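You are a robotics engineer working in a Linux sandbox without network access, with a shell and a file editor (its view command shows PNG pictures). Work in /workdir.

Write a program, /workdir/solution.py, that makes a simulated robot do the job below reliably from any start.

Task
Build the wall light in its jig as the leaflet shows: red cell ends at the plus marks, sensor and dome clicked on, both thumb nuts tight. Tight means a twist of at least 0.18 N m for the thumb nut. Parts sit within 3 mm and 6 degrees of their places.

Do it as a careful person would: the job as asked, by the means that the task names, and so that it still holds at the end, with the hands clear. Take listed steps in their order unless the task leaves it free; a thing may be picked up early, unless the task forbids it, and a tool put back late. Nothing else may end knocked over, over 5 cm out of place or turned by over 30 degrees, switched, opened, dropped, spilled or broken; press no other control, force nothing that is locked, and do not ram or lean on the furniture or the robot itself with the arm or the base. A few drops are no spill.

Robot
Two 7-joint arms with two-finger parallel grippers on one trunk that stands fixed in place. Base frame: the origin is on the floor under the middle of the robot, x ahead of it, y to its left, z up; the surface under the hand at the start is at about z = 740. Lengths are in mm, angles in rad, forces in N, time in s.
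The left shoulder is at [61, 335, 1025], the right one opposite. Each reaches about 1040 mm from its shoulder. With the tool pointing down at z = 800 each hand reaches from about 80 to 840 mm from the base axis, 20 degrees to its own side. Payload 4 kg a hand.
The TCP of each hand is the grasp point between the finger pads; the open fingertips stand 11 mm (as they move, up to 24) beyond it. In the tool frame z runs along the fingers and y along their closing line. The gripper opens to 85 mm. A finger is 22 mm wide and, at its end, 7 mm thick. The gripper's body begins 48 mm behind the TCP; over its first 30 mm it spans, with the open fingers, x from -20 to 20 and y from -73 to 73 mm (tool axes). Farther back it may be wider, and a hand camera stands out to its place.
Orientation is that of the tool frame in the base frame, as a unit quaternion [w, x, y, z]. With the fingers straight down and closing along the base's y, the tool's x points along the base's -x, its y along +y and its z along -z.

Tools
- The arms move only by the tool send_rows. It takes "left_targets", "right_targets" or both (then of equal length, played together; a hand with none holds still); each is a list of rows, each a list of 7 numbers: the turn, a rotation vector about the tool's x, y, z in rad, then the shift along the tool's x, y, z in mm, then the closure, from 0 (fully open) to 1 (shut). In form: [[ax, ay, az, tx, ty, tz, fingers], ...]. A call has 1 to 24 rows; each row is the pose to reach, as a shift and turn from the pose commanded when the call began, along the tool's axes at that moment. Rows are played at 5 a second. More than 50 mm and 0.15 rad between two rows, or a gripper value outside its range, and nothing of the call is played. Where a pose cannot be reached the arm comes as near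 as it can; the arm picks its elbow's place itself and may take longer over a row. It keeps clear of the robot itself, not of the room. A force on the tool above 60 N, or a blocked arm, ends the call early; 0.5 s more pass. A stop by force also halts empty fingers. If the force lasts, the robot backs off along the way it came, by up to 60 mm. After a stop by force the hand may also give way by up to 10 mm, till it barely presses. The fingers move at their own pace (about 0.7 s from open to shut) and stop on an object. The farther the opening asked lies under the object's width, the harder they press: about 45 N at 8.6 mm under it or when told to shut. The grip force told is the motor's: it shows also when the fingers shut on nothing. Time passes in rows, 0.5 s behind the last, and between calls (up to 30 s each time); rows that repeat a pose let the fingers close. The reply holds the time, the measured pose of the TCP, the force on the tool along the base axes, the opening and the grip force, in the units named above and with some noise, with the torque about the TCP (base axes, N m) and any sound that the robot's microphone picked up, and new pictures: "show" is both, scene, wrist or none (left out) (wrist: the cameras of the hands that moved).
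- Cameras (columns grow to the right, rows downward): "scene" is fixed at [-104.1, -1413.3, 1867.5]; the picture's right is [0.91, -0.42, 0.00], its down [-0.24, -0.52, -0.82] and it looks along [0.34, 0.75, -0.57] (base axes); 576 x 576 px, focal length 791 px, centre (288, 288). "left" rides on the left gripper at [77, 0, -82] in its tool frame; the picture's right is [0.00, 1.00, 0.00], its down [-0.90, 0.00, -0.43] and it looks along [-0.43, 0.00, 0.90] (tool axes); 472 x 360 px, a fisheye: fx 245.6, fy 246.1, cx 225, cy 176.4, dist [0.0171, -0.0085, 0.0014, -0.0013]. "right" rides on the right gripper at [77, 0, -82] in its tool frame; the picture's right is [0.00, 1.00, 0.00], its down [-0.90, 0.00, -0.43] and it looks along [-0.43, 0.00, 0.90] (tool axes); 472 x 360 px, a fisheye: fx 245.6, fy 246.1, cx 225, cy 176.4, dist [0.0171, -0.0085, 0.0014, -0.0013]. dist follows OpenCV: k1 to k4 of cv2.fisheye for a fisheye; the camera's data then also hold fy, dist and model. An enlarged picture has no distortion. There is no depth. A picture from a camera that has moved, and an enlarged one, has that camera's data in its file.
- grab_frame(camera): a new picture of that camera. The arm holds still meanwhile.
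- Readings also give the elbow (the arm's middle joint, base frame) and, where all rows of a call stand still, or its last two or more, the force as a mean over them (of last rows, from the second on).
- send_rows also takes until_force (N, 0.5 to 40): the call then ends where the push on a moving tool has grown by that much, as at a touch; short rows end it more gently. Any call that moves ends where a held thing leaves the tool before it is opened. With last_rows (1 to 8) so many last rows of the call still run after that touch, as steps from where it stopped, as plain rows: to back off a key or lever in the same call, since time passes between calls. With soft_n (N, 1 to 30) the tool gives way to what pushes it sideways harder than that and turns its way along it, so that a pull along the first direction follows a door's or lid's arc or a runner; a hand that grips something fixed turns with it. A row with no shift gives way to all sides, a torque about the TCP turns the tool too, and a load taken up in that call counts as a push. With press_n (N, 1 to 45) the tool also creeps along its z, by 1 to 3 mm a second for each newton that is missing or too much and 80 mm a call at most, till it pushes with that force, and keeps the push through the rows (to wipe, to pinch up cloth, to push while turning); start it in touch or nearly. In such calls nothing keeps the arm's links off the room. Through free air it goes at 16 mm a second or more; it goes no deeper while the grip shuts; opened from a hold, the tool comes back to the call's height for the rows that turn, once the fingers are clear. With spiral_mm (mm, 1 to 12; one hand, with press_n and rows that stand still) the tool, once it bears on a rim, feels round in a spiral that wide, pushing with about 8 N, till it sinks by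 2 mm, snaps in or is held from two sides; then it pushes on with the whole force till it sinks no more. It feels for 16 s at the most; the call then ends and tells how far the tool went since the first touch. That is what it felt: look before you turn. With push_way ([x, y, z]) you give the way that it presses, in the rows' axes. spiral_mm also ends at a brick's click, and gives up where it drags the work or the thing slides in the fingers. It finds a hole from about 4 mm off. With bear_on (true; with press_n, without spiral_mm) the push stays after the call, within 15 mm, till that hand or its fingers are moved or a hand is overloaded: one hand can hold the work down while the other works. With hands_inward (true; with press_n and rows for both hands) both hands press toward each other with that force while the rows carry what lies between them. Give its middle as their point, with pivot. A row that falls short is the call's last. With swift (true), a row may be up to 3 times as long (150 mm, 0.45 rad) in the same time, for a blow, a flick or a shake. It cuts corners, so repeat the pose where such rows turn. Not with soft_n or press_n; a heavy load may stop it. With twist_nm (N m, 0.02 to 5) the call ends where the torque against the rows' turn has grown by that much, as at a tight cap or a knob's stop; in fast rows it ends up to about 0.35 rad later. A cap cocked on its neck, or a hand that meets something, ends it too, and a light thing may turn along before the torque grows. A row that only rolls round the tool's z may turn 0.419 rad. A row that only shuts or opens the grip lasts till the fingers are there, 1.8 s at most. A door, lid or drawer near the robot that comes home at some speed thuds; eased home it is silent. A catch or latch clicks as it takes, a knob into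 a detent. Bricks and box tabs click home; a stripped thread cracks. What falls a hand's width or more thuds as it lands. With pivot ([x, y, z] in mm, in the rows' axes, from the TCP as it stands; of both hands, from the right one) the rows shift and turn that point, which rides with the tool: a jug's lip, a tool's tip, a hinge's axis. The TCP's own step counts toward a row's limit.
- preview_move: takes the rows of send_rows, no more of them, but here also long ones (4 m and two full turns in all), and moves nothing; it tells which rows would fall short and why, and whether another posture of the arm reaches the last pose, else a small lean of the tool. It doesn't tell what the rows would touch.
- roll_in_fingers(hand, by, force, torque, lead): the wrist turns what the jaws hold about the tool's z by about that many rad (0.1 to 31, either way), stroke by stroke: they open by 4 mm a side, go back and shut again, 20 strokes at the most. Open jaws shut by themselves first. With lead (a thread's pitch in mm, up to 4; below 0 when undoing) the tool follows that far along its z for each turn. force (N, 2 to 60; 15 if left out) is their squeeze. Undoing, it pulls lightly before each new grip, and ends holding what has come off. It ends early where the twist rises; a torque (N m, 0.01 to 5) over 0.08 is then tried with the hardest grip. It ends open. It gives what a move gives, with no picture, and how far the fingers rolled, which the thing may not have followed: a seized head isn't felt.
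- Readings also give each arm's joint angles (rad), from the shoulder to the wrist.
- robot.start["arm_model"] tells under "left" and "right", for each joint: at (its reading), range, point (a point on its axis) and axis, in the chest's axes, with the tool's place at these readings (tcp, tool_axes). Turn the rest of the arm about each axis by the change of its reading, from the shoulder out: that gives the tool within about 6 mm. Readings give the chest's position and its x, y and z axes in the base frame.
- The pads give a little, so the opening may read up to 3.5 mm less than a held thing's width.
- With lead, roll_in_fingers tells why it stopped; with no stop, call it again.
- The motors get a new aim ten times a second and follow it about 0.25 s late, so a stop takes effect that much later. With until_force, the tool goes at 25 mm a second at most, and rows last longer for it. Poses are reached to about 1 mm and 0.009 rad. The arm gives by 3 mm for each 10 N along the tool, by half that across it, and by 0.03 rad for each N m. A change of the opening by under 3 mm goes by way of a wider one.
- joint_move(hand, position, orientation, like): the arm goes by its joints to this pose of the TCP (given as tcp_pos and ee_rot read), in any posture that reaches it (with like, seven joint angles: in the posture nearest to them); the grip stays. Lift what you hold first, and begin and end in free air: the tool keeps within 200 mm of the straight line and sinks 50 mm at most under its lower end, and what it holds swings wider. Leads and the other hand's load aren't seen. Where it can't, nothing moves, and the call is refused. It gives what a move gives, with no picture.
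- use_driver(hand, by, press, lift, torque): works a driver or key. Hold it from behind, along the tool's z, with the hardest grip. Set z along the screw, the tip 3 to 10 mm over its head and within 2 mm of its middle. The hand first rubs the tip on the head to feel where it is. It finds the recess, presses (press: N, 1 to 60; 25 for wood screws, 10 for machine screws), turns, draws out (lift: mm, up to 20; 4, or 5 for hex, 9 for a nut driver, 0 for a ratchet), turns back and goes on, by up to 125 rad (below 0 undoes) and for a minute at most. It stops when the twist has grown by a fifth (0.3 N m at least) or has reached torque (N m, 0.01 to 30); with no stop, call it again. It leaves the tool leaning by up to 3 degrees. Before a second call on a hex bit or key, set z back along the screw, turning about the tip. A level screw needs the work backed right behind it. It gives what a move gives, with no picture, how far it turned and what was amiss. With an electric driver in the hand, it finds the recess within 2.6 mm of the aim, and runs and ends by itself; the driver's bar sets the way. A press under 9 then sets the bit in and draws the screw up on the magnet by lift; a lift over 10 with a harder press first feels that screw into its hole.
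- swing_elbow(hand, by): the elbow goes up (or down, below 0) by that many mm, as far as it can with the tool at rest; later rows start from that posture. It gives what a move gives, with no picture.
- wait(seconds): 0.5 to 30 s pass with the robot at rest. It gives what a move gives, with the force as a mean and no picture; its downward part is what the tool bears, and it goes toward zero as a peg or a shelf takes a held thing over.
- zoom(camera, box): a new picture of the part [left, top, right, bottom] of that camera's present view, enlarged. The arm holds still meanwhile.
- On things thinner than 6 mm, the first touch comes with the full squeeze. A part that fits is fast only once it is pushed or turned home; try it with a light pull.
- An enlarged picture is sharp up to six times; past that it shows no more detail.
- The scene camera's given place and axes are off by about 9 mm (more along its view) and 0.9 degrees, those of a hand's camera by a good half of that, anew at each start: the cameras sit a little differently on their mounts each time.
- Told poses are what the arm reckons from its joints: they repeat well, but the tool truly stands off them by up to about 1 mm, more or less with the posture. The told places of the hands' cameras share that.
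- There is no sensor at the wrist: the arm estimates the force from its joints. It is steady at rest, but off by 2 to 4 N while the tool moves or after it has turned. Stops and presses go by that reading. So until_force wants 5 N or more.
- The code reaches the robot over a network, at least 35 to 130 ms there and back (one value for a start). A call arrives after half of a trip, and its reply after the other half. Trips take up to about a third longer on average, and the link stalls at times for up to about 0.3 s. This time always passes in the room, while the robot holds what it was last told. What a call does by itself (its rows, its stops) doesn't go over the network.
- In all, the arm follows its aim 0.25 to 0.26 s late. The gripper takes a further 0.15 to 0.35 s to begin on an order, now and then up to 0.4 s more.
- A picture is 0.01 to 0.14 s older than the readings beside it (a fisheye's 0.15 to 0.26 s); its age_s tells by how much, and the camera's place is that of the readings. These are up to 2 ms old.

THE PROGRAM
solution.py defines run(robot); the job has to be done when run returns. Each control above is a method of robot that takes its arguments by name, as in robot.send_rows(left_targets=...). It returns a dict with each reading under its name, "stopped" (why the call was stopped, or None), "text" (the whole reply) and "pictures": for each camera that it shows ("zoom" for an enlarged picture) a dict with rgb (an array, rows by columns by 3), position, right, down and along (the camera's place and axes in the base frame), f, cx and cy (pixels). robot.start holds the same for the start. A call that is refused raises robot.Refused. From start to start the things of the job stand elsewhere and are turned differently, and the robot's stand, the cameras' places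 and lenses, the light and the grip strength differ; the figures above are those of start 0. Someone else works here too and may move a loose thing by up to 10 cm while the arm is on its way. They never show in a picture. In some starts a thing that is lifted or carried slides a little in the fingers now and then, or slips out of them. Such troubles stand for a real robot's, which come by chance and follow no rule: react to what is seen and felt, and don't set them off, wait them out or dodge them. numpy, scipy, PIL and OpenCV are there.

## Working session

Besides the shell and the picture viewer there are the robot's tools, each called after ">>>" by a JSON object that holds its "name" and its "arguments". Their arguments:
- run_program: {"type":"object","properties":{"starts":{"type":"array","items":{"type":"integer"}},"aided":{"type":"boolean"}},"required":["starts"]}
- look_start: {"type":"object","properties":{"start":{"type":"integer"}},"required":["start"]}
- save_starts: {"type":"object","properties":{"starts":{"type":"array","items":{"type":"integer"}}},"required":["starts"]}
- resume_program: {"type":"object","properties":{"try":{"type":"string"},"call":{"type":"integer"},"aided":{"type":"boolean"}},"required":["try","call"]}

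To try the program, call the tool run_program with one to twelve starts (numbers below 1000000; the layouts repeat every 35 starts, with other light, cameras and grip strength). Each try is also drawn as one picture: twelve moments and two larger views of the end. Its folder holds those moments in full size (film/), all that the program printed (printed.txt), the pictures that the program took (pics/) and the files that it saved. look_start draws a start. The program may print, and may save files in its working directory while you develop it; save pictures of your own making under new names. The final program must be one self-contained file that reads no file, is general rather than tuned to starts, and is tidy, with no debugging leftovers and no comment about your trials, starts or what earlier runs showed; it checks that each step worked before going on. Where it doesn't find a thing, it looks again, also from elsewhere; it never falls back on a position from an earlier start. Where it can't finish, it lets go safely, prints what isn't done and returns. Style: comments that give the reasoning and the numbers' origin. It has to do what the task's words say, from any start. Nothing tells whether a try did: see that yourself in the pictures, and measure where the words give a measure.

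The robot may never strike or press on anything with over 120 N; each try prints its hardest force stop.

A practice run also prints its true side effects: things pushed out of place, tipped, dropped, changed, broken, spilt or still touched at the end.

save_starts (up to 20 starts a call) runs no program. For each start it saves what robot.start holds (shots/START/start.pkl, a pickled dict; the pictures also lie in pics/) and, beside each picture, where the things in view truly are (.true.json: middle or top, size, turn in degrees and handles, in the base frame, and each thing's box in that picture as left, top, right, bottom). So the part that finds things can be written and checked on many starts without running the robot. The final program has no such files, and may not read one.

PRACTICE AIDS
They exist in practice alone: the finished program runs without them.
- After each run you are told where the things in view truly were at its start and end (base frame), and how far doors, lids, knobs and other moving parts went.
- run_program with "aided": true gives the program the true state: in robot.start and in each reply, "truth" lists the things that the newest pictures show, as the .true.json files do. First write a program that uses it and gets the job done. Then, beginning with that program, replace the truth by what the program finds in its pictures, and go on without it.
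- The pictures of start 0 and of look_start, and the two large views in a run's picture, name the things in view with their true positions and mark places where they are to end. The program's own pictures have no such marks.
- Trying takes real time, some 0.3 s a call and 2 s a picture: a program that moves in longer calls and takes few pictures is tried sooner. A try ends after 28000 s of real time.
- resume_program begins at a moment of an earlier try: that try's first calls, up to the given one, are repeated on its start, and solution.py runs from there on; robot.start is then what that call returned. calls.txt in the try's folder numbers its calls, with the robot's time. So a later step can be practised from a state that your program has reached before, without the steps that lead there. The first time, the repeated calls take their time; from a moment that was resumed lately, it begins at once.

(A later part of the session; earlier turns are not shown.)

```bash
cd /workdir; cat src/05_*.py src/06_*.py
```

```text
# -------------------------------------------------------------------------------------------- arms

class Failed(Exception):
    """A move didn't work out, and is worth another try; the message says what was seen or felt."""


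class Stuck(Exception):
    """The job can't go on."""


DOWN = pose(turn=(np.pi, 0, 0))  # fingers down, the camera toward +x
UPPER_ARM, FOREARM, HAND = 420.8, 314.4, 309.5  # between the joints of robot.start["arm_model"]
ELBOW_ROOM = 470  # to either side; the bench's side wall may be as near as 570
HUNTING = np.diag([0.5, 0.5, 0.6, 0.002, 0.002, 0.004]) ** 2  # how the tool strays about its aim


def hand_pose(position, yaw, lean=(0, 0, 0)):
    return pose(position, lean) @ flat(yaw=yaw) @ DOWN


def lean_and_yaw(hand):
    lean = swing(-UP, hand[:3, 2])
    return lean, yaw_of(pose(turn=-lean) @ hand)


def plumb(start, z, step=28):
    """Poses straight up or down to a height."""
    rise = z - start[2, 3]
    return [raised(start, height) for height in np.linspace(0, rise, int(np.ceil(abs(rise) / step)) + 1)[1:]]


class Link:
    """Calls the robot and listens to every reply: a part snaps as it clicks on, and pops as it comes off."""

    def __init__(self, robot):
        self.robot, self.clicks = robot, 0

    def __call__(self, control, **arguments):
        try:
            reply = getattr(self.robot, control)(**arguments)
        except self.robot.Refused as refusal:
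            raise Failed(f'{control} was refused: {refusal}') from refusal
        for sound in re.findall('snap|pop', str(reply.get('heard'))):
            self.clicks = max(self.clicks + (1 if sound == 'snap' else -1), 0)
        return reply


class Arm:
    """One arm with its gripper and camera. `pose` is the measured pose and `aim` the commanded one;
    `load` is the thing in its fingers and `held` that thing's pose in the tool frame."""

    def __init__(self, call, start, side):
        self.call, self.side = call, side
        self.sign = 1 if side == 'left' else -1
        self.shoulder = np.add(start['chest position'], start['arm_model'][side]['point'][1])
        self.note(start)
        self.aim, self.doubt, self.asked = self.pose, HUNTING.copy(), min(self.width, 85)
        self.load, self.held, self.shunned = None, None, []
        picture = start['pictures'].get(side) or call('grab_frame', camera=side)['pictures'][side]
        axes = Rotation.from_matrix(np.array([picture['right'], picture['down'], picture['along']]).T)
        self.mount = inv(self.pose) @ pose(picture['position'], axes.as_matrix())
        self.first_view = self.view(picture)

    def note(self, reply):
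        def read(name):
            return np.array(reply[f'{self.side}_{name}'], float)
        self.pose = pose(read('tcp_pos'), Rotation.from_quat(np.roll(read('ee_rot'), -1)).as_matrix())
        self.width, self.squeeze, self.force = float(read('width')), float(read('grip_force')), read('contact_force')
        self.joints, self.elbow = read('joint angles'), read('elbow')
        return reply

    def view(self, picture):
        return View(picture, self.pose, self.width, self.mount)

    def frame(self):
        return self.view(self.call('grab_frame', camera=self.side)['pictures'][self.side])

    def zoom(self, points, margin):
        """A close-up that holds the points with so many mm round them, as far as the camera sees them."""
        seen = apply(inv(self.pose @ self.mount), points)
        seen = seen[norm(seen, axis=1) < norm(seen, axis=1).min() + 45]  # of a long part, the near end will do
        size = np.array(self.first_view.rgb.shape[1::-1])
        uv = np.clip(self.first_view.pixels(seen), 0, size)
        half = np.ptp(uv, axis=0).max() / 2 + margin * self.first_view.focal[0] / norm(seen.mean(0))
        half = int(np.clip(half, size[0] / 12, 140))  # past six times it shows no more
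        middle = np.clip((uv.min(0) + uv.max(0)) / 2, half, size - half).astype(int)
        box = [*(middle - half).tolist(), *(middle + half).tolist()]
        return self.view(self.call('zoom', camera=self.side, box=box)['pictures']['zoom'])

    def bearing(self, hand):
        """The direction from the shoulder to the wrist. The last joint is at zero when the yaw equals it."""
        wrist = apply(hand, (0, 0, -HAND)) - self.shoulder
        return np.arctan2(wrist[1], wrist[0])

    def twist(self, hand):
        return wrap(lean_and_yaw(hand)[1] - self.bearing(hand))

    def strain(self, hand):
        """How awkward a pose is with the elbow up: 0 if easy, a few near the arm's limits, else infinite.
        Poses near one that has given trouble count as awkward too."""
        stretch, twist = self.stretch(hand[:3, 3], hand[:3, 2]), abs(self.twist(hand))
        if stretch == np.inf or twist > 2.95 or hand[2, 2] > -0.7:
            return np.inf
        across = -self.sign * hand[1, 3] - 0.5 * (hand[0, 3] - 350)  # toward the other arm at rest
        return (stretch + 2 * ramp(twist, 2.3, 2.95) + 2 * ramp(across, -100, 160) + 40 * ramp(across, 160, 220)
                + 5 * sum(close(hand, other, 50, 0.25) for other in self.shunned))

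    def stretch(self, places, pointing):
        """The part of the strain that is in shoulder, elbow and wrist, for a tool at these places."""
        wrist = places - HAND * pointing - self.shoulder
        span, elbow = norm(wrist, axis=-1), self.highest_elbow(wrist)
        forearm, forward = unit(wrist - elbow), (elbow[..., :2] * unit(wrist[..., :2])).sum(-1)
        bend = np.arccos(forearm @ pointing)
        onward = unit(forearm * (forearm * elbow).sum(-1, keepdims=True) - elbow) @ pointing  # bent the way the elbow is
        # A straight wrist or an upright upper arm is singular.
        possible = (span > 280) & (span < UPPER_ARM + FOREARM - 7) & (onward > 0.2) & (bend < 1.98) & (forward > 50)
        return np.where(possible, 3 * ramp(span, 700, 728) + 2 * ramp(bend, 1.8, 1.98) + 2 * ramp(onward, 0.43, 0.2)
                        + 4 * ramp(forward, 130, 50), np.inf)

    @staticmethod
    def highest_elbow(wrist):
        along, span = unit(wrist), norm(wrist, axis=-1, keepdims=True)
        out = np.minimum((UPPER_ARM ** 2 - FOREARM ** 2 + span ** 2) / (2 * span), UPPER_ARM)
        return out * along + np.sqrt(UPPER_ARM ** 2 - out ** 2) * unit(UP - along[..., 2:] * along)

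    def rows(self, poses):
        steps = [inv(self.aim) @ at for at in poses]
        return [[*turn_of(step).tolist(), *step[:3, 3].tolist(), float(1 - self.asked / 85)] for step in steps]

    def follow(self, reply, goal, unsure=0.0):
        """Rows count from the commanded pose, which no reading tells. It is kept by dead reckoning and drawn
        toward the readings by a Kalman filter; `unsure` is how far, in mm, the call may have shifted it."""
        self.note(reply)
        back = inv(goal) @ self.aim
        carry = np.kron(np.eye(2), back[:3, :3])
        carry[:3, 3:] = np.cross(back[:3, 3], back[:3, :3], axis=0)
        off = inv(goal) @ self.pose
        off = np.r_[off[:3, 3], turn_of(off)]
        surprise = np.where(off ** 2 > 16 * np.diag(HUNTING), 4 * abs(off), 0)
        doubt = carry @ self.doubt @ carry.T + np.diag(surprise + np.repeat([0.05 + unsure, 0.0002], 3)) ** 2
        gain = doubt @ inv(doubt + HUNTING * (9 if unsure else 1))
        self.aim, self.doubt = goal @ nudge(gain @ off), doubt - gain @ doubt
        return reply

    def play(self, poses, **how):
        for k in range(0, len(poses), 24):
            part = poses[k:k + 24]
            reply = self.note(self.call('send_rows', **{f'{self.side}_targets': self.rows(part)}, **how))
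            if "row's line" in reply['text']:  # a touch leaves the commanded pose on the line, as far as the tool got
                self.follow(reply, raised(part[-1], self.pose[2, 3] - part[-1][2, 3]))
            elif reply['stopped']:
                self.follow(reply, self.pose, 3.0)
            else:
                self.follow(reply, part[-1], 3.0 * ('short by' in reply['text']))
            if reply['stopped'] or self.load and self.empty:
                break
        return reply

    @property
    def empty(self):
        return self.width < self.asked + 3 or self.squeeze < 3

    def turning_to(self, goal):
        """The angle from the aim to a goal, the way round that the last joint's range allows, and a function
        that gives the pose at a position with a share of that turn done."""
        (lean, yaw), (new_lean, new_yaw) = lean_and_yaw(self.aim), lean_and_yaw(goal)
        change = wrap(new_yaw - yaw)
        if not close(self.aim, goal, 100, 0.2):
            wound = self.bearing(self.aim) - self.sign * self.joints[6]
            change = self.bearing(goal) + self.twist(goal) - wound - wrap(yaw - wound)
        return (abs(change) + norm(new_lean - lean),
                lambda position, share: hand_pose(position, yaw + share * change, lean + share * (new_lean - lean)))

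    def line(self, start, goal, step, turn):
        """Poses from a start, which is turned like the aim, to a goal, at most so far apart."""
        shift, (angle, turned) = goal[:3, 3] - start[:3, 3], self.turning_to(goal)
        count = int(max(norm(shift) / step, angle / turn)) + 1
        return [turned(start[:3, 3] + u * shift, u) for u in np.arange(1, count + 1) / count]

    def move(self, goal):
        self.play(self.line(self.aim, goal, 25, 0.1))

    def go(self, poses, **how):
        """Follow a long way through free air, and see that the hand arrives."""
        goal, poses, stopped = poses[-1], poses + poses[-1:], None
        while poses and not stopped:
            # The elbow follows half of the hand's way, and swings by up to 125 mm for each radian that the hand turns.
            swung = 125 * self.sign * (self.twist(self.aim) - np.array([self.twist(at) for at in poses]))
            out = swung + self.sign * (self.elbow[1] + (np.array(poses)[:, 1, 3] - self.aim[1, 3]) / 2)
            count = 1 + np.argmax(np.r_[(swung > 60) & (out > ELBOW_ROOM), True])
            stopped, poses = self.play(poses[:count], **how)['stopped'], poses[count:]
            if self.load and self.empty:
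                raise Failed(f'the {self.load.kind.name} left the fingers on the way')
            if not stopped:
                self.lift_elbow()
        if not stopped and not close(self.pose, goal, 6, 0.05) and close(self.pose, goal, 60, 1):
            self.move(goal)
        if not close(self.pose, goal, 12, 0.1):
            self.shunned.append(goal)
            raise Failed(f"the {self.side} arm did not arrive: {stopped or 'it fell short'}")

    def lift_elbow(self):
        """Turning the hand swings the elbow aside, toward the wall or the other arm: bring it back up."""
        top = self.shoulder + self.highest_elbow(apply(self.pose, (0, 0, -HAND)) - self.shoulder)
        if norm(top - self.elbow) > 160 or abs(self.elbow[1]) > max(abs(top[1]) + 50, ELBOW_ROOM - 50):
            with contextlib.suppress(Failed):
                self.note(self.call('swing_elbow', hand=self.side, by=float(top[2] - self.elbow[2] - 3)))

    @property
    def tangled(self):
        """Shoulder and wrist can be bent either way for the same pose; bent backward, their other joints run out."""
        return min(self.joints[[1, 5]]) < 0 or max(abs(self.joints[[0, 2, 4]])) > 2.9

    def untangle(self, goal):
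        self.note(self.call('joint_move', hand=self.side, position=goal[:3, 3].tolist(),
                            orientation=np.roll(Rotation.from_matrix(goal[:3, :3]).as_quat(), 1).tolist(),
                            like=[-0.8, 0.4, -0.6, 2, 0.3, 0.8, 0.3]))
        self.aim, self.doubt = self.pose, 9 * HUNTING

    def lower(self, goal, force, past=0.0):
        """Go down to a pose, and so far past it, slowly at the end, till something resists. Gives the gap left."""
        start = self.aim[2, 3] - goal[2, 3]
        heights = np.r_[np.arange(start - 2, 6, -4.8), np.arange(min(start, 5), -past, -2.5), -past, -past]
        if not self.play([raised(goal, height) for height in heights], until_force=force)['stopped']:
            self.aim[2, 3] = goal[2, 3] - past  # in touch the arm gives, so the reading says nothing of the aim
        return self.pose[2, 3] - goal[2, 3]

    def set_opening(self, width):
        self.asked = float(np.clip(width, 0, 85))
        self.play([self.aim])

    def let_go(self):
        """Open just enough to clear the part, since its neighbours are near, and back off."""
        self.load = None
        self.set_opening(self.width + 5)
        rise = plumb(self.aim, self.pose[2, 3] + 45, 16)
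        self.play(rise + rise[-1:])

    def roll(self, by, **how):
        """Turn the nut between the fingers; gives why it stopped, if it did."""
        reply = self.note(self.call('roll_in_fingers', hand=self.side, by=by, **how))
        self.aim, self.doubt, self.asked = self.pose, 9 * HUNTING, min(self.width, 85)
        return reply['stopped'] or ''


# ---------------------------------------------------------------------------------- choosing a grip

HOVER = 55  # a part is looked at from so far above the gripping pose
LEAN = 0.6  # with more lean than this the hand's camera would come down on the bench


@functools.cache
def hand_points(width):
    """Points on the fingers, and on the underside of the body, the camera and the box across from it."""
    inner, tip = width / 2, tip_reach(width)
    sections = [(0, 11, 7), (4, 11, 7), (8, 11, 13), (14, 11, 13), (22, 11, 13), (30, 11, 14), (37, 19.5, 22), (45, 19.5, 31)]
    fingers = [(x, side * (inner + y), tip - back) for back, half, thick in sections for side in BOTH
               for x in np.linspace(-half, half, 7) for y in np.linspace(0, thick, 4)]
    body = [(x, y, -48) for x in np.linspace(-20, 20, 5) for y in np.linspace(-1, 1, 13) * max(62, inner + 31)]
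    body += [(side * x, y, -64) for side in BOTH for x in range(35, 105, 11) for y in range(-24, 25, 12)]
    return np.array(fingers), np.array(body, float)


class Relief:
    """The heights of things round a spot, to tell how near a hand comes to them. `room` tells for points
    how far they are from the leaflet and the walls."""

    def __init__(self, things, spot, half, table, room):
        self.chart, self.table, self.room = Chart(spot[:2] - half, spot[:2] + half, 1), table, room
        self.heights = {0: np.full(self.chart.size, table, np.float32)}
        solids = [apply(thing.pose, solid[2]) for thing in things for solid in thing.kind.shape.solids]
        for corners in sorted(solids, key=lambda corners: corners[:, 2].max()):
            self.chart.fill(self.heights[0], corners, corners[:, 2].max())

    def clearance(self, points, margin):
        """How far each point is above all that lies within a margin of it."""
        if margin not in self.heights:
            ring = cv2.getStructuringElement(cv2.MORPH_ELLIPSE, (2 * margin + 1,) * 2)
            self.heights[margin] = cv2.dilate(self.heights[0], ring)
        return points[..., 2] - self.chart.read(self.heights[margin], points)

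    def crowding(self, hand, width):
        """0 with room to spare, a few when it gets tight, 30 or more where the hand would hit something."""
        fingers, body = (apply(hand, points) for points in hand_points(round(width)))
        return (sum(cost * ramp(self.clearance(fingers, margin).min(), 0, -1.5) for margin, cost in ((0, 30), (2, 3), (6, 1)))
                + 40 * (self.clearance(body, 6).min() < 5)
                + 40 * ramp(self.room(np.r_[fingers, body]).min(), 8, -25) ** 2)


def alike(kind, at):
    """The poses in which a thing looks the same."""
    count = kind.ways or 24
    return [at @ flat(yaw=2 * np.pi * k / count) for k in range(count)]


def nearest_alike(kind, at, other):
    yaw = yaw_of(inv(at) @ other)
    return at @ flat(yaw=yaw - wrap(yaw, 2 * np.pi / kind.ways) if kind.ways else yaw)


class Hold(typing.NamedTuple):
    """One way to hold a part."""
    cost: float
    grip: Grip
    held: np.ndarray  # the part's pose in the tool frame
    proper: bool  # whether the part can be seated this way


@functools.cache
def holds(kind):
    """The ways to hold a part, the plainest first."""
    usual, found = GRIPS[kind], []

    def add(grip, cost, yaw, pitch, roll=0, spot=(0, 0), aside=0, beyond=None):
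        at = flat(*spot, grip.middle, yaw) @ pose(turn=(0, pitch, 0)) @ pose(turn=(roll, 0, 0)) @ DOWN
        # Leaning lowers a corner of a fingertip, so the hand rises by as much.
        drop = 10 * abs(at[2, 0]) + (grip.width / 2 + 4) * abs(at[2, 1])
        beyond = (grip.middle - grip.tips - drop) / -at[2, 2] if beyond is None else beyond
        proper = grip in (usual, SOCKET) and abs(pitch) <= (0.01 if kind is NUT else LEAN)  # a nut turns about the tool's z
        found.append(Hold(cost, grip, inv(at @ flat(aside, 0, beyond - tip_reach(grip.width))), proper))
    for yaw in {CASE: (0, np.pi), CELL: (0, np.pi), BOARD: (0, np.pi / 2)}.get(kind, (0,)):
        for pitch in np.linspace(-LEAN, LEAN, 13):
            cost = 8 * abs(pitch) + 12 * pitch ** 2
            for slide, roll in itertools.product({0, usual.slide, -usual.slide}, set(np.linspace(-1, 1, 7) * usual.roll)):
                add(usual, cost + 2 * bool(slide) + 40 * abs(roll), yaw, pitch, roll, (slide, 0))
            for side in BOTH:
                if kind is CASE:
                    add(STUD_BLOCK, cost + 10, yaw + np.pi / 2, pitch, spot=(side * STUDS[0], 0))
                if kind is STRIP:
                    add(SOCKET, cost + 8 + 2 * side, (1 + side) * np.pi / 4, pitch)
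                if kind is LENS and side * pitch < -0.25:  # fingers that lean over the far edge keep it from tipping
                    add(RAKE, cost + 5, np.pi / 2, pitch, spot=(0, 33 * side))
        if kind.radius < 40:  # from the side or from below, for a part that has tipped over
            for pitch, side, aside, beyond in itertools.product(np.arange(0.65, 2.7, 0.1), BOTH, (0, 6, -6), (6, 3.5, 1)):
                add(usual, 9 + 10 * pitch + abs(aside) / 6 - beyond / 2, yaw, side * pitch, aside=aside, beyond=beyond)
        if not kind.ways:  # straight from below, to be handed over
            add(usual, 12, yaw, np.pi, beyond=4)
    return sorted(found, key=lambda hold: hold.cost)


def from_below(held):
    return tilt_of(held) < 0.1


class Plan(typing.NamedTuple):
    cost: float
    arm: Arm
    hand: np.ndarray  # the tool's pose at the grip
    opening: float
    hold: Hold


def turning(arm, start, goal):
    """A small cost for turning the hand, which takes time."""
    first, last = (arm.bearing(at) + arm.twist(at) for at in (start, goal))
    return 0.3 * abs(last - first)


def plan_setting(arm, kind, held, width, start, seats, relief):
    """(cost, the tool's pose) to set down a part held this way. Of a tipped part, as far upright as the lean allows."""
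    options = []
    for at in seats:
        hand = at @ inv(held)
        lean, yaw = lean_and_yaw(hand)
        if norm(lean) > LEAN + 0.04 and kind.radius < 40:
            hand = hand_pose((0, 0, 0), yaw, LEAN * unit(lean))
            points = apply(hand, np.r_[apply(held, kind.corners), hand_points(round(width + 5))[0]])
            hand[:3, 3] = at[:3, 3] - (*(hand @ held)[:2, 3], points[:, 2].min())
        cost = arm.strain(raised(hand, GRIPS[kind].entry + 20))
        if cost < np.inf:
            cost += relief.crowding(hand, width + 5) + turning(arm, start, hand)
        options.append((cost, hand))
    return min(options, key=lambda option: option[0])


def plan_grip(arms, thing, around, seats, at_seat, stop_over):
    """The easiest way to take a thing such that the same hand can set it on a seat, or None.
    For a stop-over on the mat, any grip will do."""
    kind, best = thing.kind, None
    for hold in holds(kind):
        if best and hold.cost > best.cost:
            break
        for arm in arms if hold.proper or stop_over else ():
            options, width = [], hold.grip.width
            for at in alike(kind, thing.pose):
                hand = at @ inv(hold.held)
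                strain = max(arm.strain(hand), arm.strain(raised(hand, HOVER)))
                if strain < np.inf and apply(hand, hand_points(round(width))[0])[:, 2].min() > around.table - 1.5:
                    options += [(strain + turning(arm, arm.pose, hand) + around.crowding(hand, width + spare) + 8 / spare,
                                 hand, width + spare) for spare in (18, 10, 6)]
            if options:
                cost, hand, opening = min(options, key=lambda option: option[0])
                cost += hold.cost + (0 if from_below(hold.held) else plan_setting(arm, kind, hold.held, width, hand, seats, at_seat)[0])
                if cost < (best.cost if best else np.inf):
                    best = Plan(cost, arm, hand, opening, hold)
    return best


def cheapest_way(points, cost, start, end):
    """The way from one of these points to another, through neighbours, with the least summed cost."""
    a, b = cKDTree(points).query_pairs(32, output_type='ndarray').T
    graph = sparse.coo_matrix(((norm(points[a] - points[b], axis=1) + 0.1) * (cost[a] + cost[b]), (a, b)), (len(points),) * 2)
    following, way = sparse.csgraph.dijkstra(graph, False, end, True)[1], [start]
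    while way[-1] != end:
        way.append(following[way[-1]])
    return points[way]


def plan_way(arm, goal, z, extent, room, step, turn, toll=lambda spots: 0):
    """Poses at height z, at most `step` and `turn` apart, that lead to above the goal. All that moves (`extent`,
    in the tool frame) keeps off the leaflet and the walls, also as it turns; `toll` is a cost for passing over a spot."""
    angle, turned = arm.turning_to(goal)
    ends = np.array([arm.aim[:3, 3], goal[:3, 3]]) * (1, 1, 0)
    spots = np.r_[ends, Chart(ends.min(0) - 200, ends.max(0) + 200, 14).points(0).reshape(-1, 3)]
    layers = int(angle / 0.2) + 1  # the turn is a third axis of the grid
    hands = [turned((0, 0, z), k / layers) for k in range(layers + 1)]
    free = np.array([room(spots[:, None] + apply(hand, extent)).min(1) for hand in hands])
    stretch = np.array([arm.stretch(spots + z * UP, hand[:3, 2]) for hand in hands])
    points = (spots + 14 * np.arange(layers + 1)[:, None, None] * UP).reshape(-1, 3)
    cost = (1 + toll(spots) + np.minimum(6 * stretch, 50) + 3 * ramp(free, 50, 20) + 100 * ramp(free, 20, -60)).ravel()
    way = cheapest_way(points, cost, 0, layers * len(spots) + 1) / (1, 1, 14 * layers)
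    moves = abs(np.diff(way, axis=0))
    rows = np.r_[0, np.cumsum(np.maximum(norm(moves[:, :2], axis=1) / step, angle * moves[:, 2] / turn) + 1e-3)]
    samples = [np.interp(np.linspace(0, rows[-1], int(rows[-1]) + 2), rows, values) for values in way.T]
    return np.array([turned((x, y, z), share) for x, y, share in zip(*samples)])


def hull_points(points):
    """Some points that stand for all these, seen from along z: the outermost one in each square of 25 mm."""
    points = points[np.argsort(-norm(points[:, :2], axis=1))]
    return points[np.unique(points[:, :2] // 25, axis=0, return_index=True)[1]]


def plan_travel(arm, goal, height, room):
    """Swift poses for an empty hand: up to a height, across, and down. Swift rows cut corners unless repeated."""
    first, last = (raised(at, max(height - at[2, 3], 0)) for at in (arm.aim, goal))
    extent, across = hull_points(hand_points(85)[1]), arm.line(first, last, 60, 0.3)
    free = room(apply(np.array([first] + across), extent)).min(1)
    if free.min() < min(free[0], free[-1], 20) - 5:
        across = list(plan_way(arm, last, last[2, 3] / 2 + first[2, 3] / 2, extent, room, 45, 0.3))
    return plumb(arm.aim, first[2, 3]) + [first] + across + [last] + plumb(last, goal[2, 3]) + [goal]


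def plan_carry(arm, goal, relief):
    """Poses that take the load to above the goal. It stays low, and a small one over the bare mat as long
    as it can, so that it comes to no harm and does none if it slips."""
    kind = arm.load.kind
    extent = np.concatenate([apply(arm.held, np.r_[kind.corners, kind.shape.edges[::4, 0]]), *hand_points(round(arm.width))])
    hands = plan_way(arm, goal, relief.table + 45, hull_points(extent), relief.room, 26, 0.14,
                     lambda spots: 5 * (kind.radius < 100) * ramp(relief.clearance(spots + relief.table * UP, 25), 0, -40))
    swept = apply(hands, extent)
    # 23 mm clears every small part, even one that has been moved since it was seen.
    rises = np.maximum(9 - relief.clearance(swept, 14), relief.table + 23 - swept[..., 2]).max(1)
    rises = ndimage.grey_dilation(rises, structure=[-90, -60, -30, 0, 0, 0, -30, -60, -90], mode='nearest')
    return plumb(arm.aim, hands[0, 2, 3] + rises[0]) + [raised(hand, rise) for hand, rise in zip(hands, rises)]
```

```bash
cd /workdir; cat src/07_*.py
```

```text
# --------------------------------------------------------------------------------------- the bench

SHOWS = 0.3  # in a close-up a thing's edges get a support of 0.45 to 0.8 where it is, and up to 0.2 by chance


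class Bench:
    """What lies where, and the looks that it takes to know."""

    def __init__(self, robot):
        self.call = Link(robot)
        self.arms = [Arm(self.call, robot.start, side) for side in ('left', 'right')]
        self.table = 740.0
        self.chart = Chart((180, -660), (1060, 720), 2)  # all that the hands can reach
        self.room_map, self.foreign = np.full(self.chart.size, 1000.0), np.zeros(self.chart.size, bool)
        self.fixed, self.loose = [], []
        self.mistaken = []  # things that a close-up didn't bear out

    def carrier(self, kind):
        return next(thing for thing in self.fixed if thing.kind is kind)

    def relief(self, spot, but=None, half=200):
        things = [thing for thing in self.fixed + self.loose if thing is not but]
        return Relief(things, spot, half, self.table, self.room)

    def room(self, points):
        """How far points are from the walls and from the leaflet, which leans back by over 0.6 of its height."""
        return self.chart.read(self.room_map, points - np.clip(points[..., 2:] - self.table, 0, 100) * (0.6, 0, 0))

    def covers(self, thing):
        """What may hide a thing from a camera."""
        return [(other.kind.shape, other.pose) for other in self.fixed + self.loose if other is not thing
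                and other.pose[2, 3] + other.kind.height > thing.pose[2, 3] + 2
                and norm(other.middle - thing.middle) < other.kind.radius + thing.kind.radius + 30]

    def measure(self, view, thing, spread, spans):
        """A thing's pose in a close-up, and the support that it has there."""
        at, support = fit([view], thing.kind.shape, thing.pose, spread, spans, self.covers(thing))
        if thing.kind is CELL:
            (plus, minus), = view.read(view.rgb, view.project(apply(at, [(26, 0, 18), (-26, 0, 18)]))[None]) @ (1, -1, 0)
            at = at @ flat(yaw=np.pi * (minus > max(plus, 0) + 25))  # the edges hardly tell which end is red
        return at, support

    def register(self, view, spot, part):
        """Correct a view's pose so that the jig and all that is seated in it, behind a loose part, show where they are
        known to be. Together they can't be taken for each other. Gives the error of arm and camera at that spot."""
        lamp, known = Shape(), flat(*spot)
        for thing in self.fixed:
            lamp.include(thing.kind.shape, inv(known) @ thing.pose)
        seen, support = fit([view], lamp, known, (2, 2, 1, 0.002, 0.002, 0.008), (5, 5, 1.5, 0, 0, 0), [(part.kind.shape, part.pose)])
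        if support < 0.6 * SHOWS:
            raise Failed('the lamp does not show in its jig as it should')
        error = seen @ inv(known)
        view.pose, view.hand = inv(error) @ view.pose, inv(error) @ view.hand
        return error

    def travel(self, arm, goal):
        arm.go(plan_travel(arm, goal, self.table + 118, self.room), swift=True)  # the fingertips pass 25 mm over the studs

    def park(self, arm):
        rest = hand_pose((400, 430 * arm.sign, self.table + 150), -0.3 * arm.sign)
        with contextlib.suppress(Failed):
            if not close(arm.pose, rest, 30, 1):
                self.travel(arm, rest)
        if not close(arm.pose, rest, 30, 1):
            arm.untangle(rest)
        elif arm.tangled:
            with contextlib.suppress(Failed):
                arm.untangle(rest)

    def clear_of(self, arm):
        """Get an arm ready to move, with the other one out of its way."""
        for other in self.arms:
            if other is not arm or arm.tangled:
                self.park(other)

    def look_with_both(self, x, y, z, yaw, opening):
        routes = {}
        for arm in self.arms:
            arm.asked = opening
            routes[arm] = arm.line(arm.aim, hand_pose((x, arm.sign * y, z), -arm.sign * yaw), 60, 0.3)
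        count = max(map(len, routes.values())) + 2
        reply = self.call('send_rows', swift=True, show='wrist', **{
            f'{arm.side}_targets': arm.rows(poses + poses[-1:] * (count - len(poses))) for arm, poses in routes.items()})
        for arm, poses in routes.items():
            arm.follow(reply, poses[-1])
        return [arm.view(reply['pictures'][arm.side]) for arm in self.arms]

    def survey(self):
        """Look over the whole bench, find how the cameras truly sit on the hands, and list the things."""
        rounds = [[arm.first_view for arm in self.arms], self.look_with_both(400, 300, 990, 2.9, 0)]
        pads = [arm.zoom(apply(arm.pose @ PAD_SIDE, PADS.edges[:, 0]), 14) for arm in self.arms]
        for arm, close_up in zip(self.arms, pads):
            arm.mount = mount_from_pads(close_up)
        rounds.append(self.look_with_both(670, 410, 960, 1.7, 85))

        def find(wanted):
            for pair in rounds:
                for arm, view in zip(self.arms, pair):
                    view.pose = view.hand @ arm.mount
            return find_things(sum(rounds, []), wanted, self.chart, self.table)
        for x, y, yaw in ((670, 170, 1.9), (520, 200, 1.2), (400, 250, 0.5)):
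            rounds.append(self.look_with_both(x, y, 960, yaw, 85))
            jigs = [jig for jig in find({JIG: 1}) if jig.score > 1.2]
            if jigs:
                break
        else:
            raise Stuck('the jig is nowhere to be seen')
        for arm, mount in zip(self.arms, calibrate([arm.mount for arm in self.arms], pads, rounds, jigs[0].pose)):
            arm.mount = mount
        found = find(KIT) + jigs
        for kind, count in KIT.items():
            (self.loose if kind in GRIPS else self.fixed).extend([thing for thing in found if thing.kind is kind][:count])
        jig = self.carrier(JIG)
        jig.pose = min(alike(JIG, jig.pose), key=lambda at: at[1, 0])  # the leaflet has the board's bay on the right
        for cell, rack in itertools.product(self.loose, self.fixed):
            if cell.kind is CELL and rack.kind is RACK and rack.covers(cell.middle, 5):
                cell.pose = raised(cell.pose, 4)
        self.map_room(sum(rounds, []))

    def map_room(self, views):
        """What is neither mat nor a known thing is not for this job: a neighbour's kit lies at one end of the bench.
        If it is large and runs off the back of the chart, it is a leaflet's stand or a wall."""
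        other = (colours(top_view(views, self.chart, self.table))['mat'] < 0.5).astype(np.uint8)
        ours = np.zeros_like(other)
        for thing in self.fixed + self.loose:
            self.chart.fill(ours, apply(thing.pose, thing.kind.corners + 8 * np.sign(thing.kind.corners)), thing.score > 1.4)
        patches = cv2.connectedComponents(cv2.morphologyEx(other & ~ours, cv2.MORPH_OPEN, np.ones((25, 25))))[1]
        beyond = self.chart.points(0)[..., 0] > 350  # nearer than this the views have gaps
        tall = np.isin(patches, patches[-1]) & (patches > 0) & beyond
        self.room_map = self.chart.cell * (ndimage.distance_transform_edt(~tall) - ndimage.distance_transform_edt(tall))
        other[ndimage.distance_transform_edt(1 - ours) * self.chart.cell < 40] = 0  # tall things smear in a top view
        self.foreign = (cv2.dilate(cv2.erode(other, None), None, iterations=6) > 0) & beyond

    def look_down(self, spot, earlier=()):
        """Bring a camera over a spot, well away from where the earlier views were taken. Gives its arm."""
        def cost(option):
            arm, hand = option
            eye = (hand @ arm.mount)[:3, 3]
            return (arm.strain(hand) + turning(arm, arm.aim, hand) + norm(hand[:3, 3] - arm.aim[:3, 3]) / 300
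                    + 6 * norm(hand[:2, 2]) + 20 * ramp(self.room(hand[:3, 3]), 130, 60)
                    + sum(15 * ramp(norm(eye - view.pose[:3, 3]), 130, 30) for view in earlier))
        arm, hand = min(((arm, hand_pose((*spot[:2], self.table), yaw, lean * np.cross(unit(spot - arm.shoulder), UP))
                          @ flat(25, 0, -200)) for arm in self.arms for yaw in np.arange(12) * np.pi / 6
                         for lean in (0, 0.25, 0.5)), key=cost)
        if cost((arm, hand)) > 40:
            raise Failed('no hand can look at that spot')
        self.clear_of(arm)
        arm.asked = 85
        self.travel(arm, hand)
        return arm

    def examine(self, kind, spot):
        """Look at a spot from two sides for a thing of this kind that isn't known yet, however it lies."""
        relief = self.relief(spot)
        top = self.table - relief.clearance(np.r_[spot[:2], self.table], 25)
        heights = np.arange(self.table + 1, min(top, self.table + 58) + min(kind.radius, 35), 3)
        spot, views = np.r_[spot[:2], heights.mean()], []
        for _ in range(2):
            arm = self.look_down(spot, views)
            views.append(arm.zoom(spot[None], kind.radius + 45) if kind.radius < 100 else arm.frame())
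        doubt = 4 + kind.radius / 50

        def possible(thing):
            """It rests on something, and is not a known thing, someone else's, or one twice looked for there in vain.
            A long part may lie across the strip's rests, or across something that has been moved."""
            points = np.r_[thing.points, apply(thing.pose, kind.corners)]
            known, mistaken = (sum(other.kind.radius < 2 * kind.radius and norm(other.middle - thing.middle) < 8 for other in others)
                               for others in (self.fixed + self.loose, self.mistaken))
            foreign = self.chart.read(self.foreign, thing.middle) and (tilt_of(thing.pose) > 0.2 or thing.score < 1.9)
            return (points[:, 2].min() > self.table - doubt and not known and not foreign and mistaken < 2
                    and relief.clearance(points, 2).min() < doubt + 14 * (kind.radius > 100))
        thing = locate(views, kind, spot, heights, self.covers(Thing(kind, flat(*spot[:2], self.table))), possible)
        if thing and kind is CELL and abs(thing.pose[2, 0]) < 0.9:  # its roll about its own axis is no matter
            along = thing.pose[:3, 0]
            across = unit(np.cross(UP, along))
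            thing.pose = pose(thing.middle, np.c_[along, across, np.cross(along, across)]) @ flat(z=-9)
        if thing and tilt_of(thing.pose) < 0.02 + 2.5 / kind.radius and thing.pose[2, 3] < self.table + 2.5:
            thing.pose = flat(*thing.middle[:2], self.table, yaw_of(thing.pose))
        return thing

    def keep_up(self, found):
        """Someone else works here too: a loose thing that shows near its place, and not in it, has been moved."""
        def matched(thing, others):
            return any(norm(other.middle - thing.middle) < 10 for other in others)
        for new in found:
            gone = [old for old in self.loose if old.kind is new.kind and close(old.pose, new.pose, 130, 4) and not matched(old, found)]
            if gone and new.score > 1.6 and not matched(new, self.fixed + self.loose):
                gone[0].pose = new.pose

    def search_for(self, kind, trail):
        """Find a thing that has gone astray: along its trail, then all over the mat, then on the jig."""
        jig = self.carrier(JIG)
        trail = np.array(trail[::-1] or [jig.middle])

        def thinned(spots, distance):
            kept = []
            for spot in spots:
                if all(norm((spot - other)[:2]) > distance for other in kept):
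                    kept.append(spot)
                    yield spot

        def nearest_first(spots):
            return sorted(spots, key=lambda spot: norm((trail - spot)[:, :2], axis=1).min())

        def on_the_mat(middle):
            try:
                view, chart = self.look_down(middle).frame(), Chart(middle - 230, middle + 230, 2)
            except Failed:
                return []
            things = self.fixed + self.loose
            found = find_things([view], {sort: KIT[sort] for sort in (kind, *(old.kind for old in self.loose))}, chart, self.table)
            self.keep_up([new for new in found if new.kind is not kind])
            upright = [new.middle for new in found if new.kind is kind and new.score > 1.3
                       and not any(old.kind is not RACK and old.covers(new.middle) for old in things)]
            strange = [spot for spot in strange_spots(view, kind, things, chart, self.table) if not self.chart.read(self.foreign, spot)]
            return nearest_first(spot for spot in upright + strange if spot[1] > self.chart.low[1] and self.room(spot) > 0)

        def suspects():
            far = []
            for middle in thinned(trail, 170):
                for spot in on_the_mat(middle):
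                    if norm((trail - spot)[:, :2], axis=1).min() < 115:
                        yield spot
                    else:
                        far.append(spot)
            yield from (spot for spot in trail if any(thing.covers(spot, 10) for thing in self.fixed + self.loose))
            yield from far
            lamp = nearest_first(apply(jig.pose, [(x, 0, 0) for x in range(-125, 126, 50)]))
            yield from lamp if any(jig.covers(spot, 40) for spot in trail[:-1]) else ()
            for middle in nearest_first(np.array([(x, y, self.table) for x in (360, 680) for y in range(-450, 560, 250)])):
                yield from on_the_mat(middle)
            yield from lamp
        for spot in itertools.islice(thinned(suspects(), 22 + kind.radius / 4), 40):
            with contextlib.suppress(Failed):
                thing = self.examine(kind, spot)
                if thing:
                    self.loose.append(thing)
                    return
        raise Stuck(f'a {kind.name} is nowhere to be seen')
```

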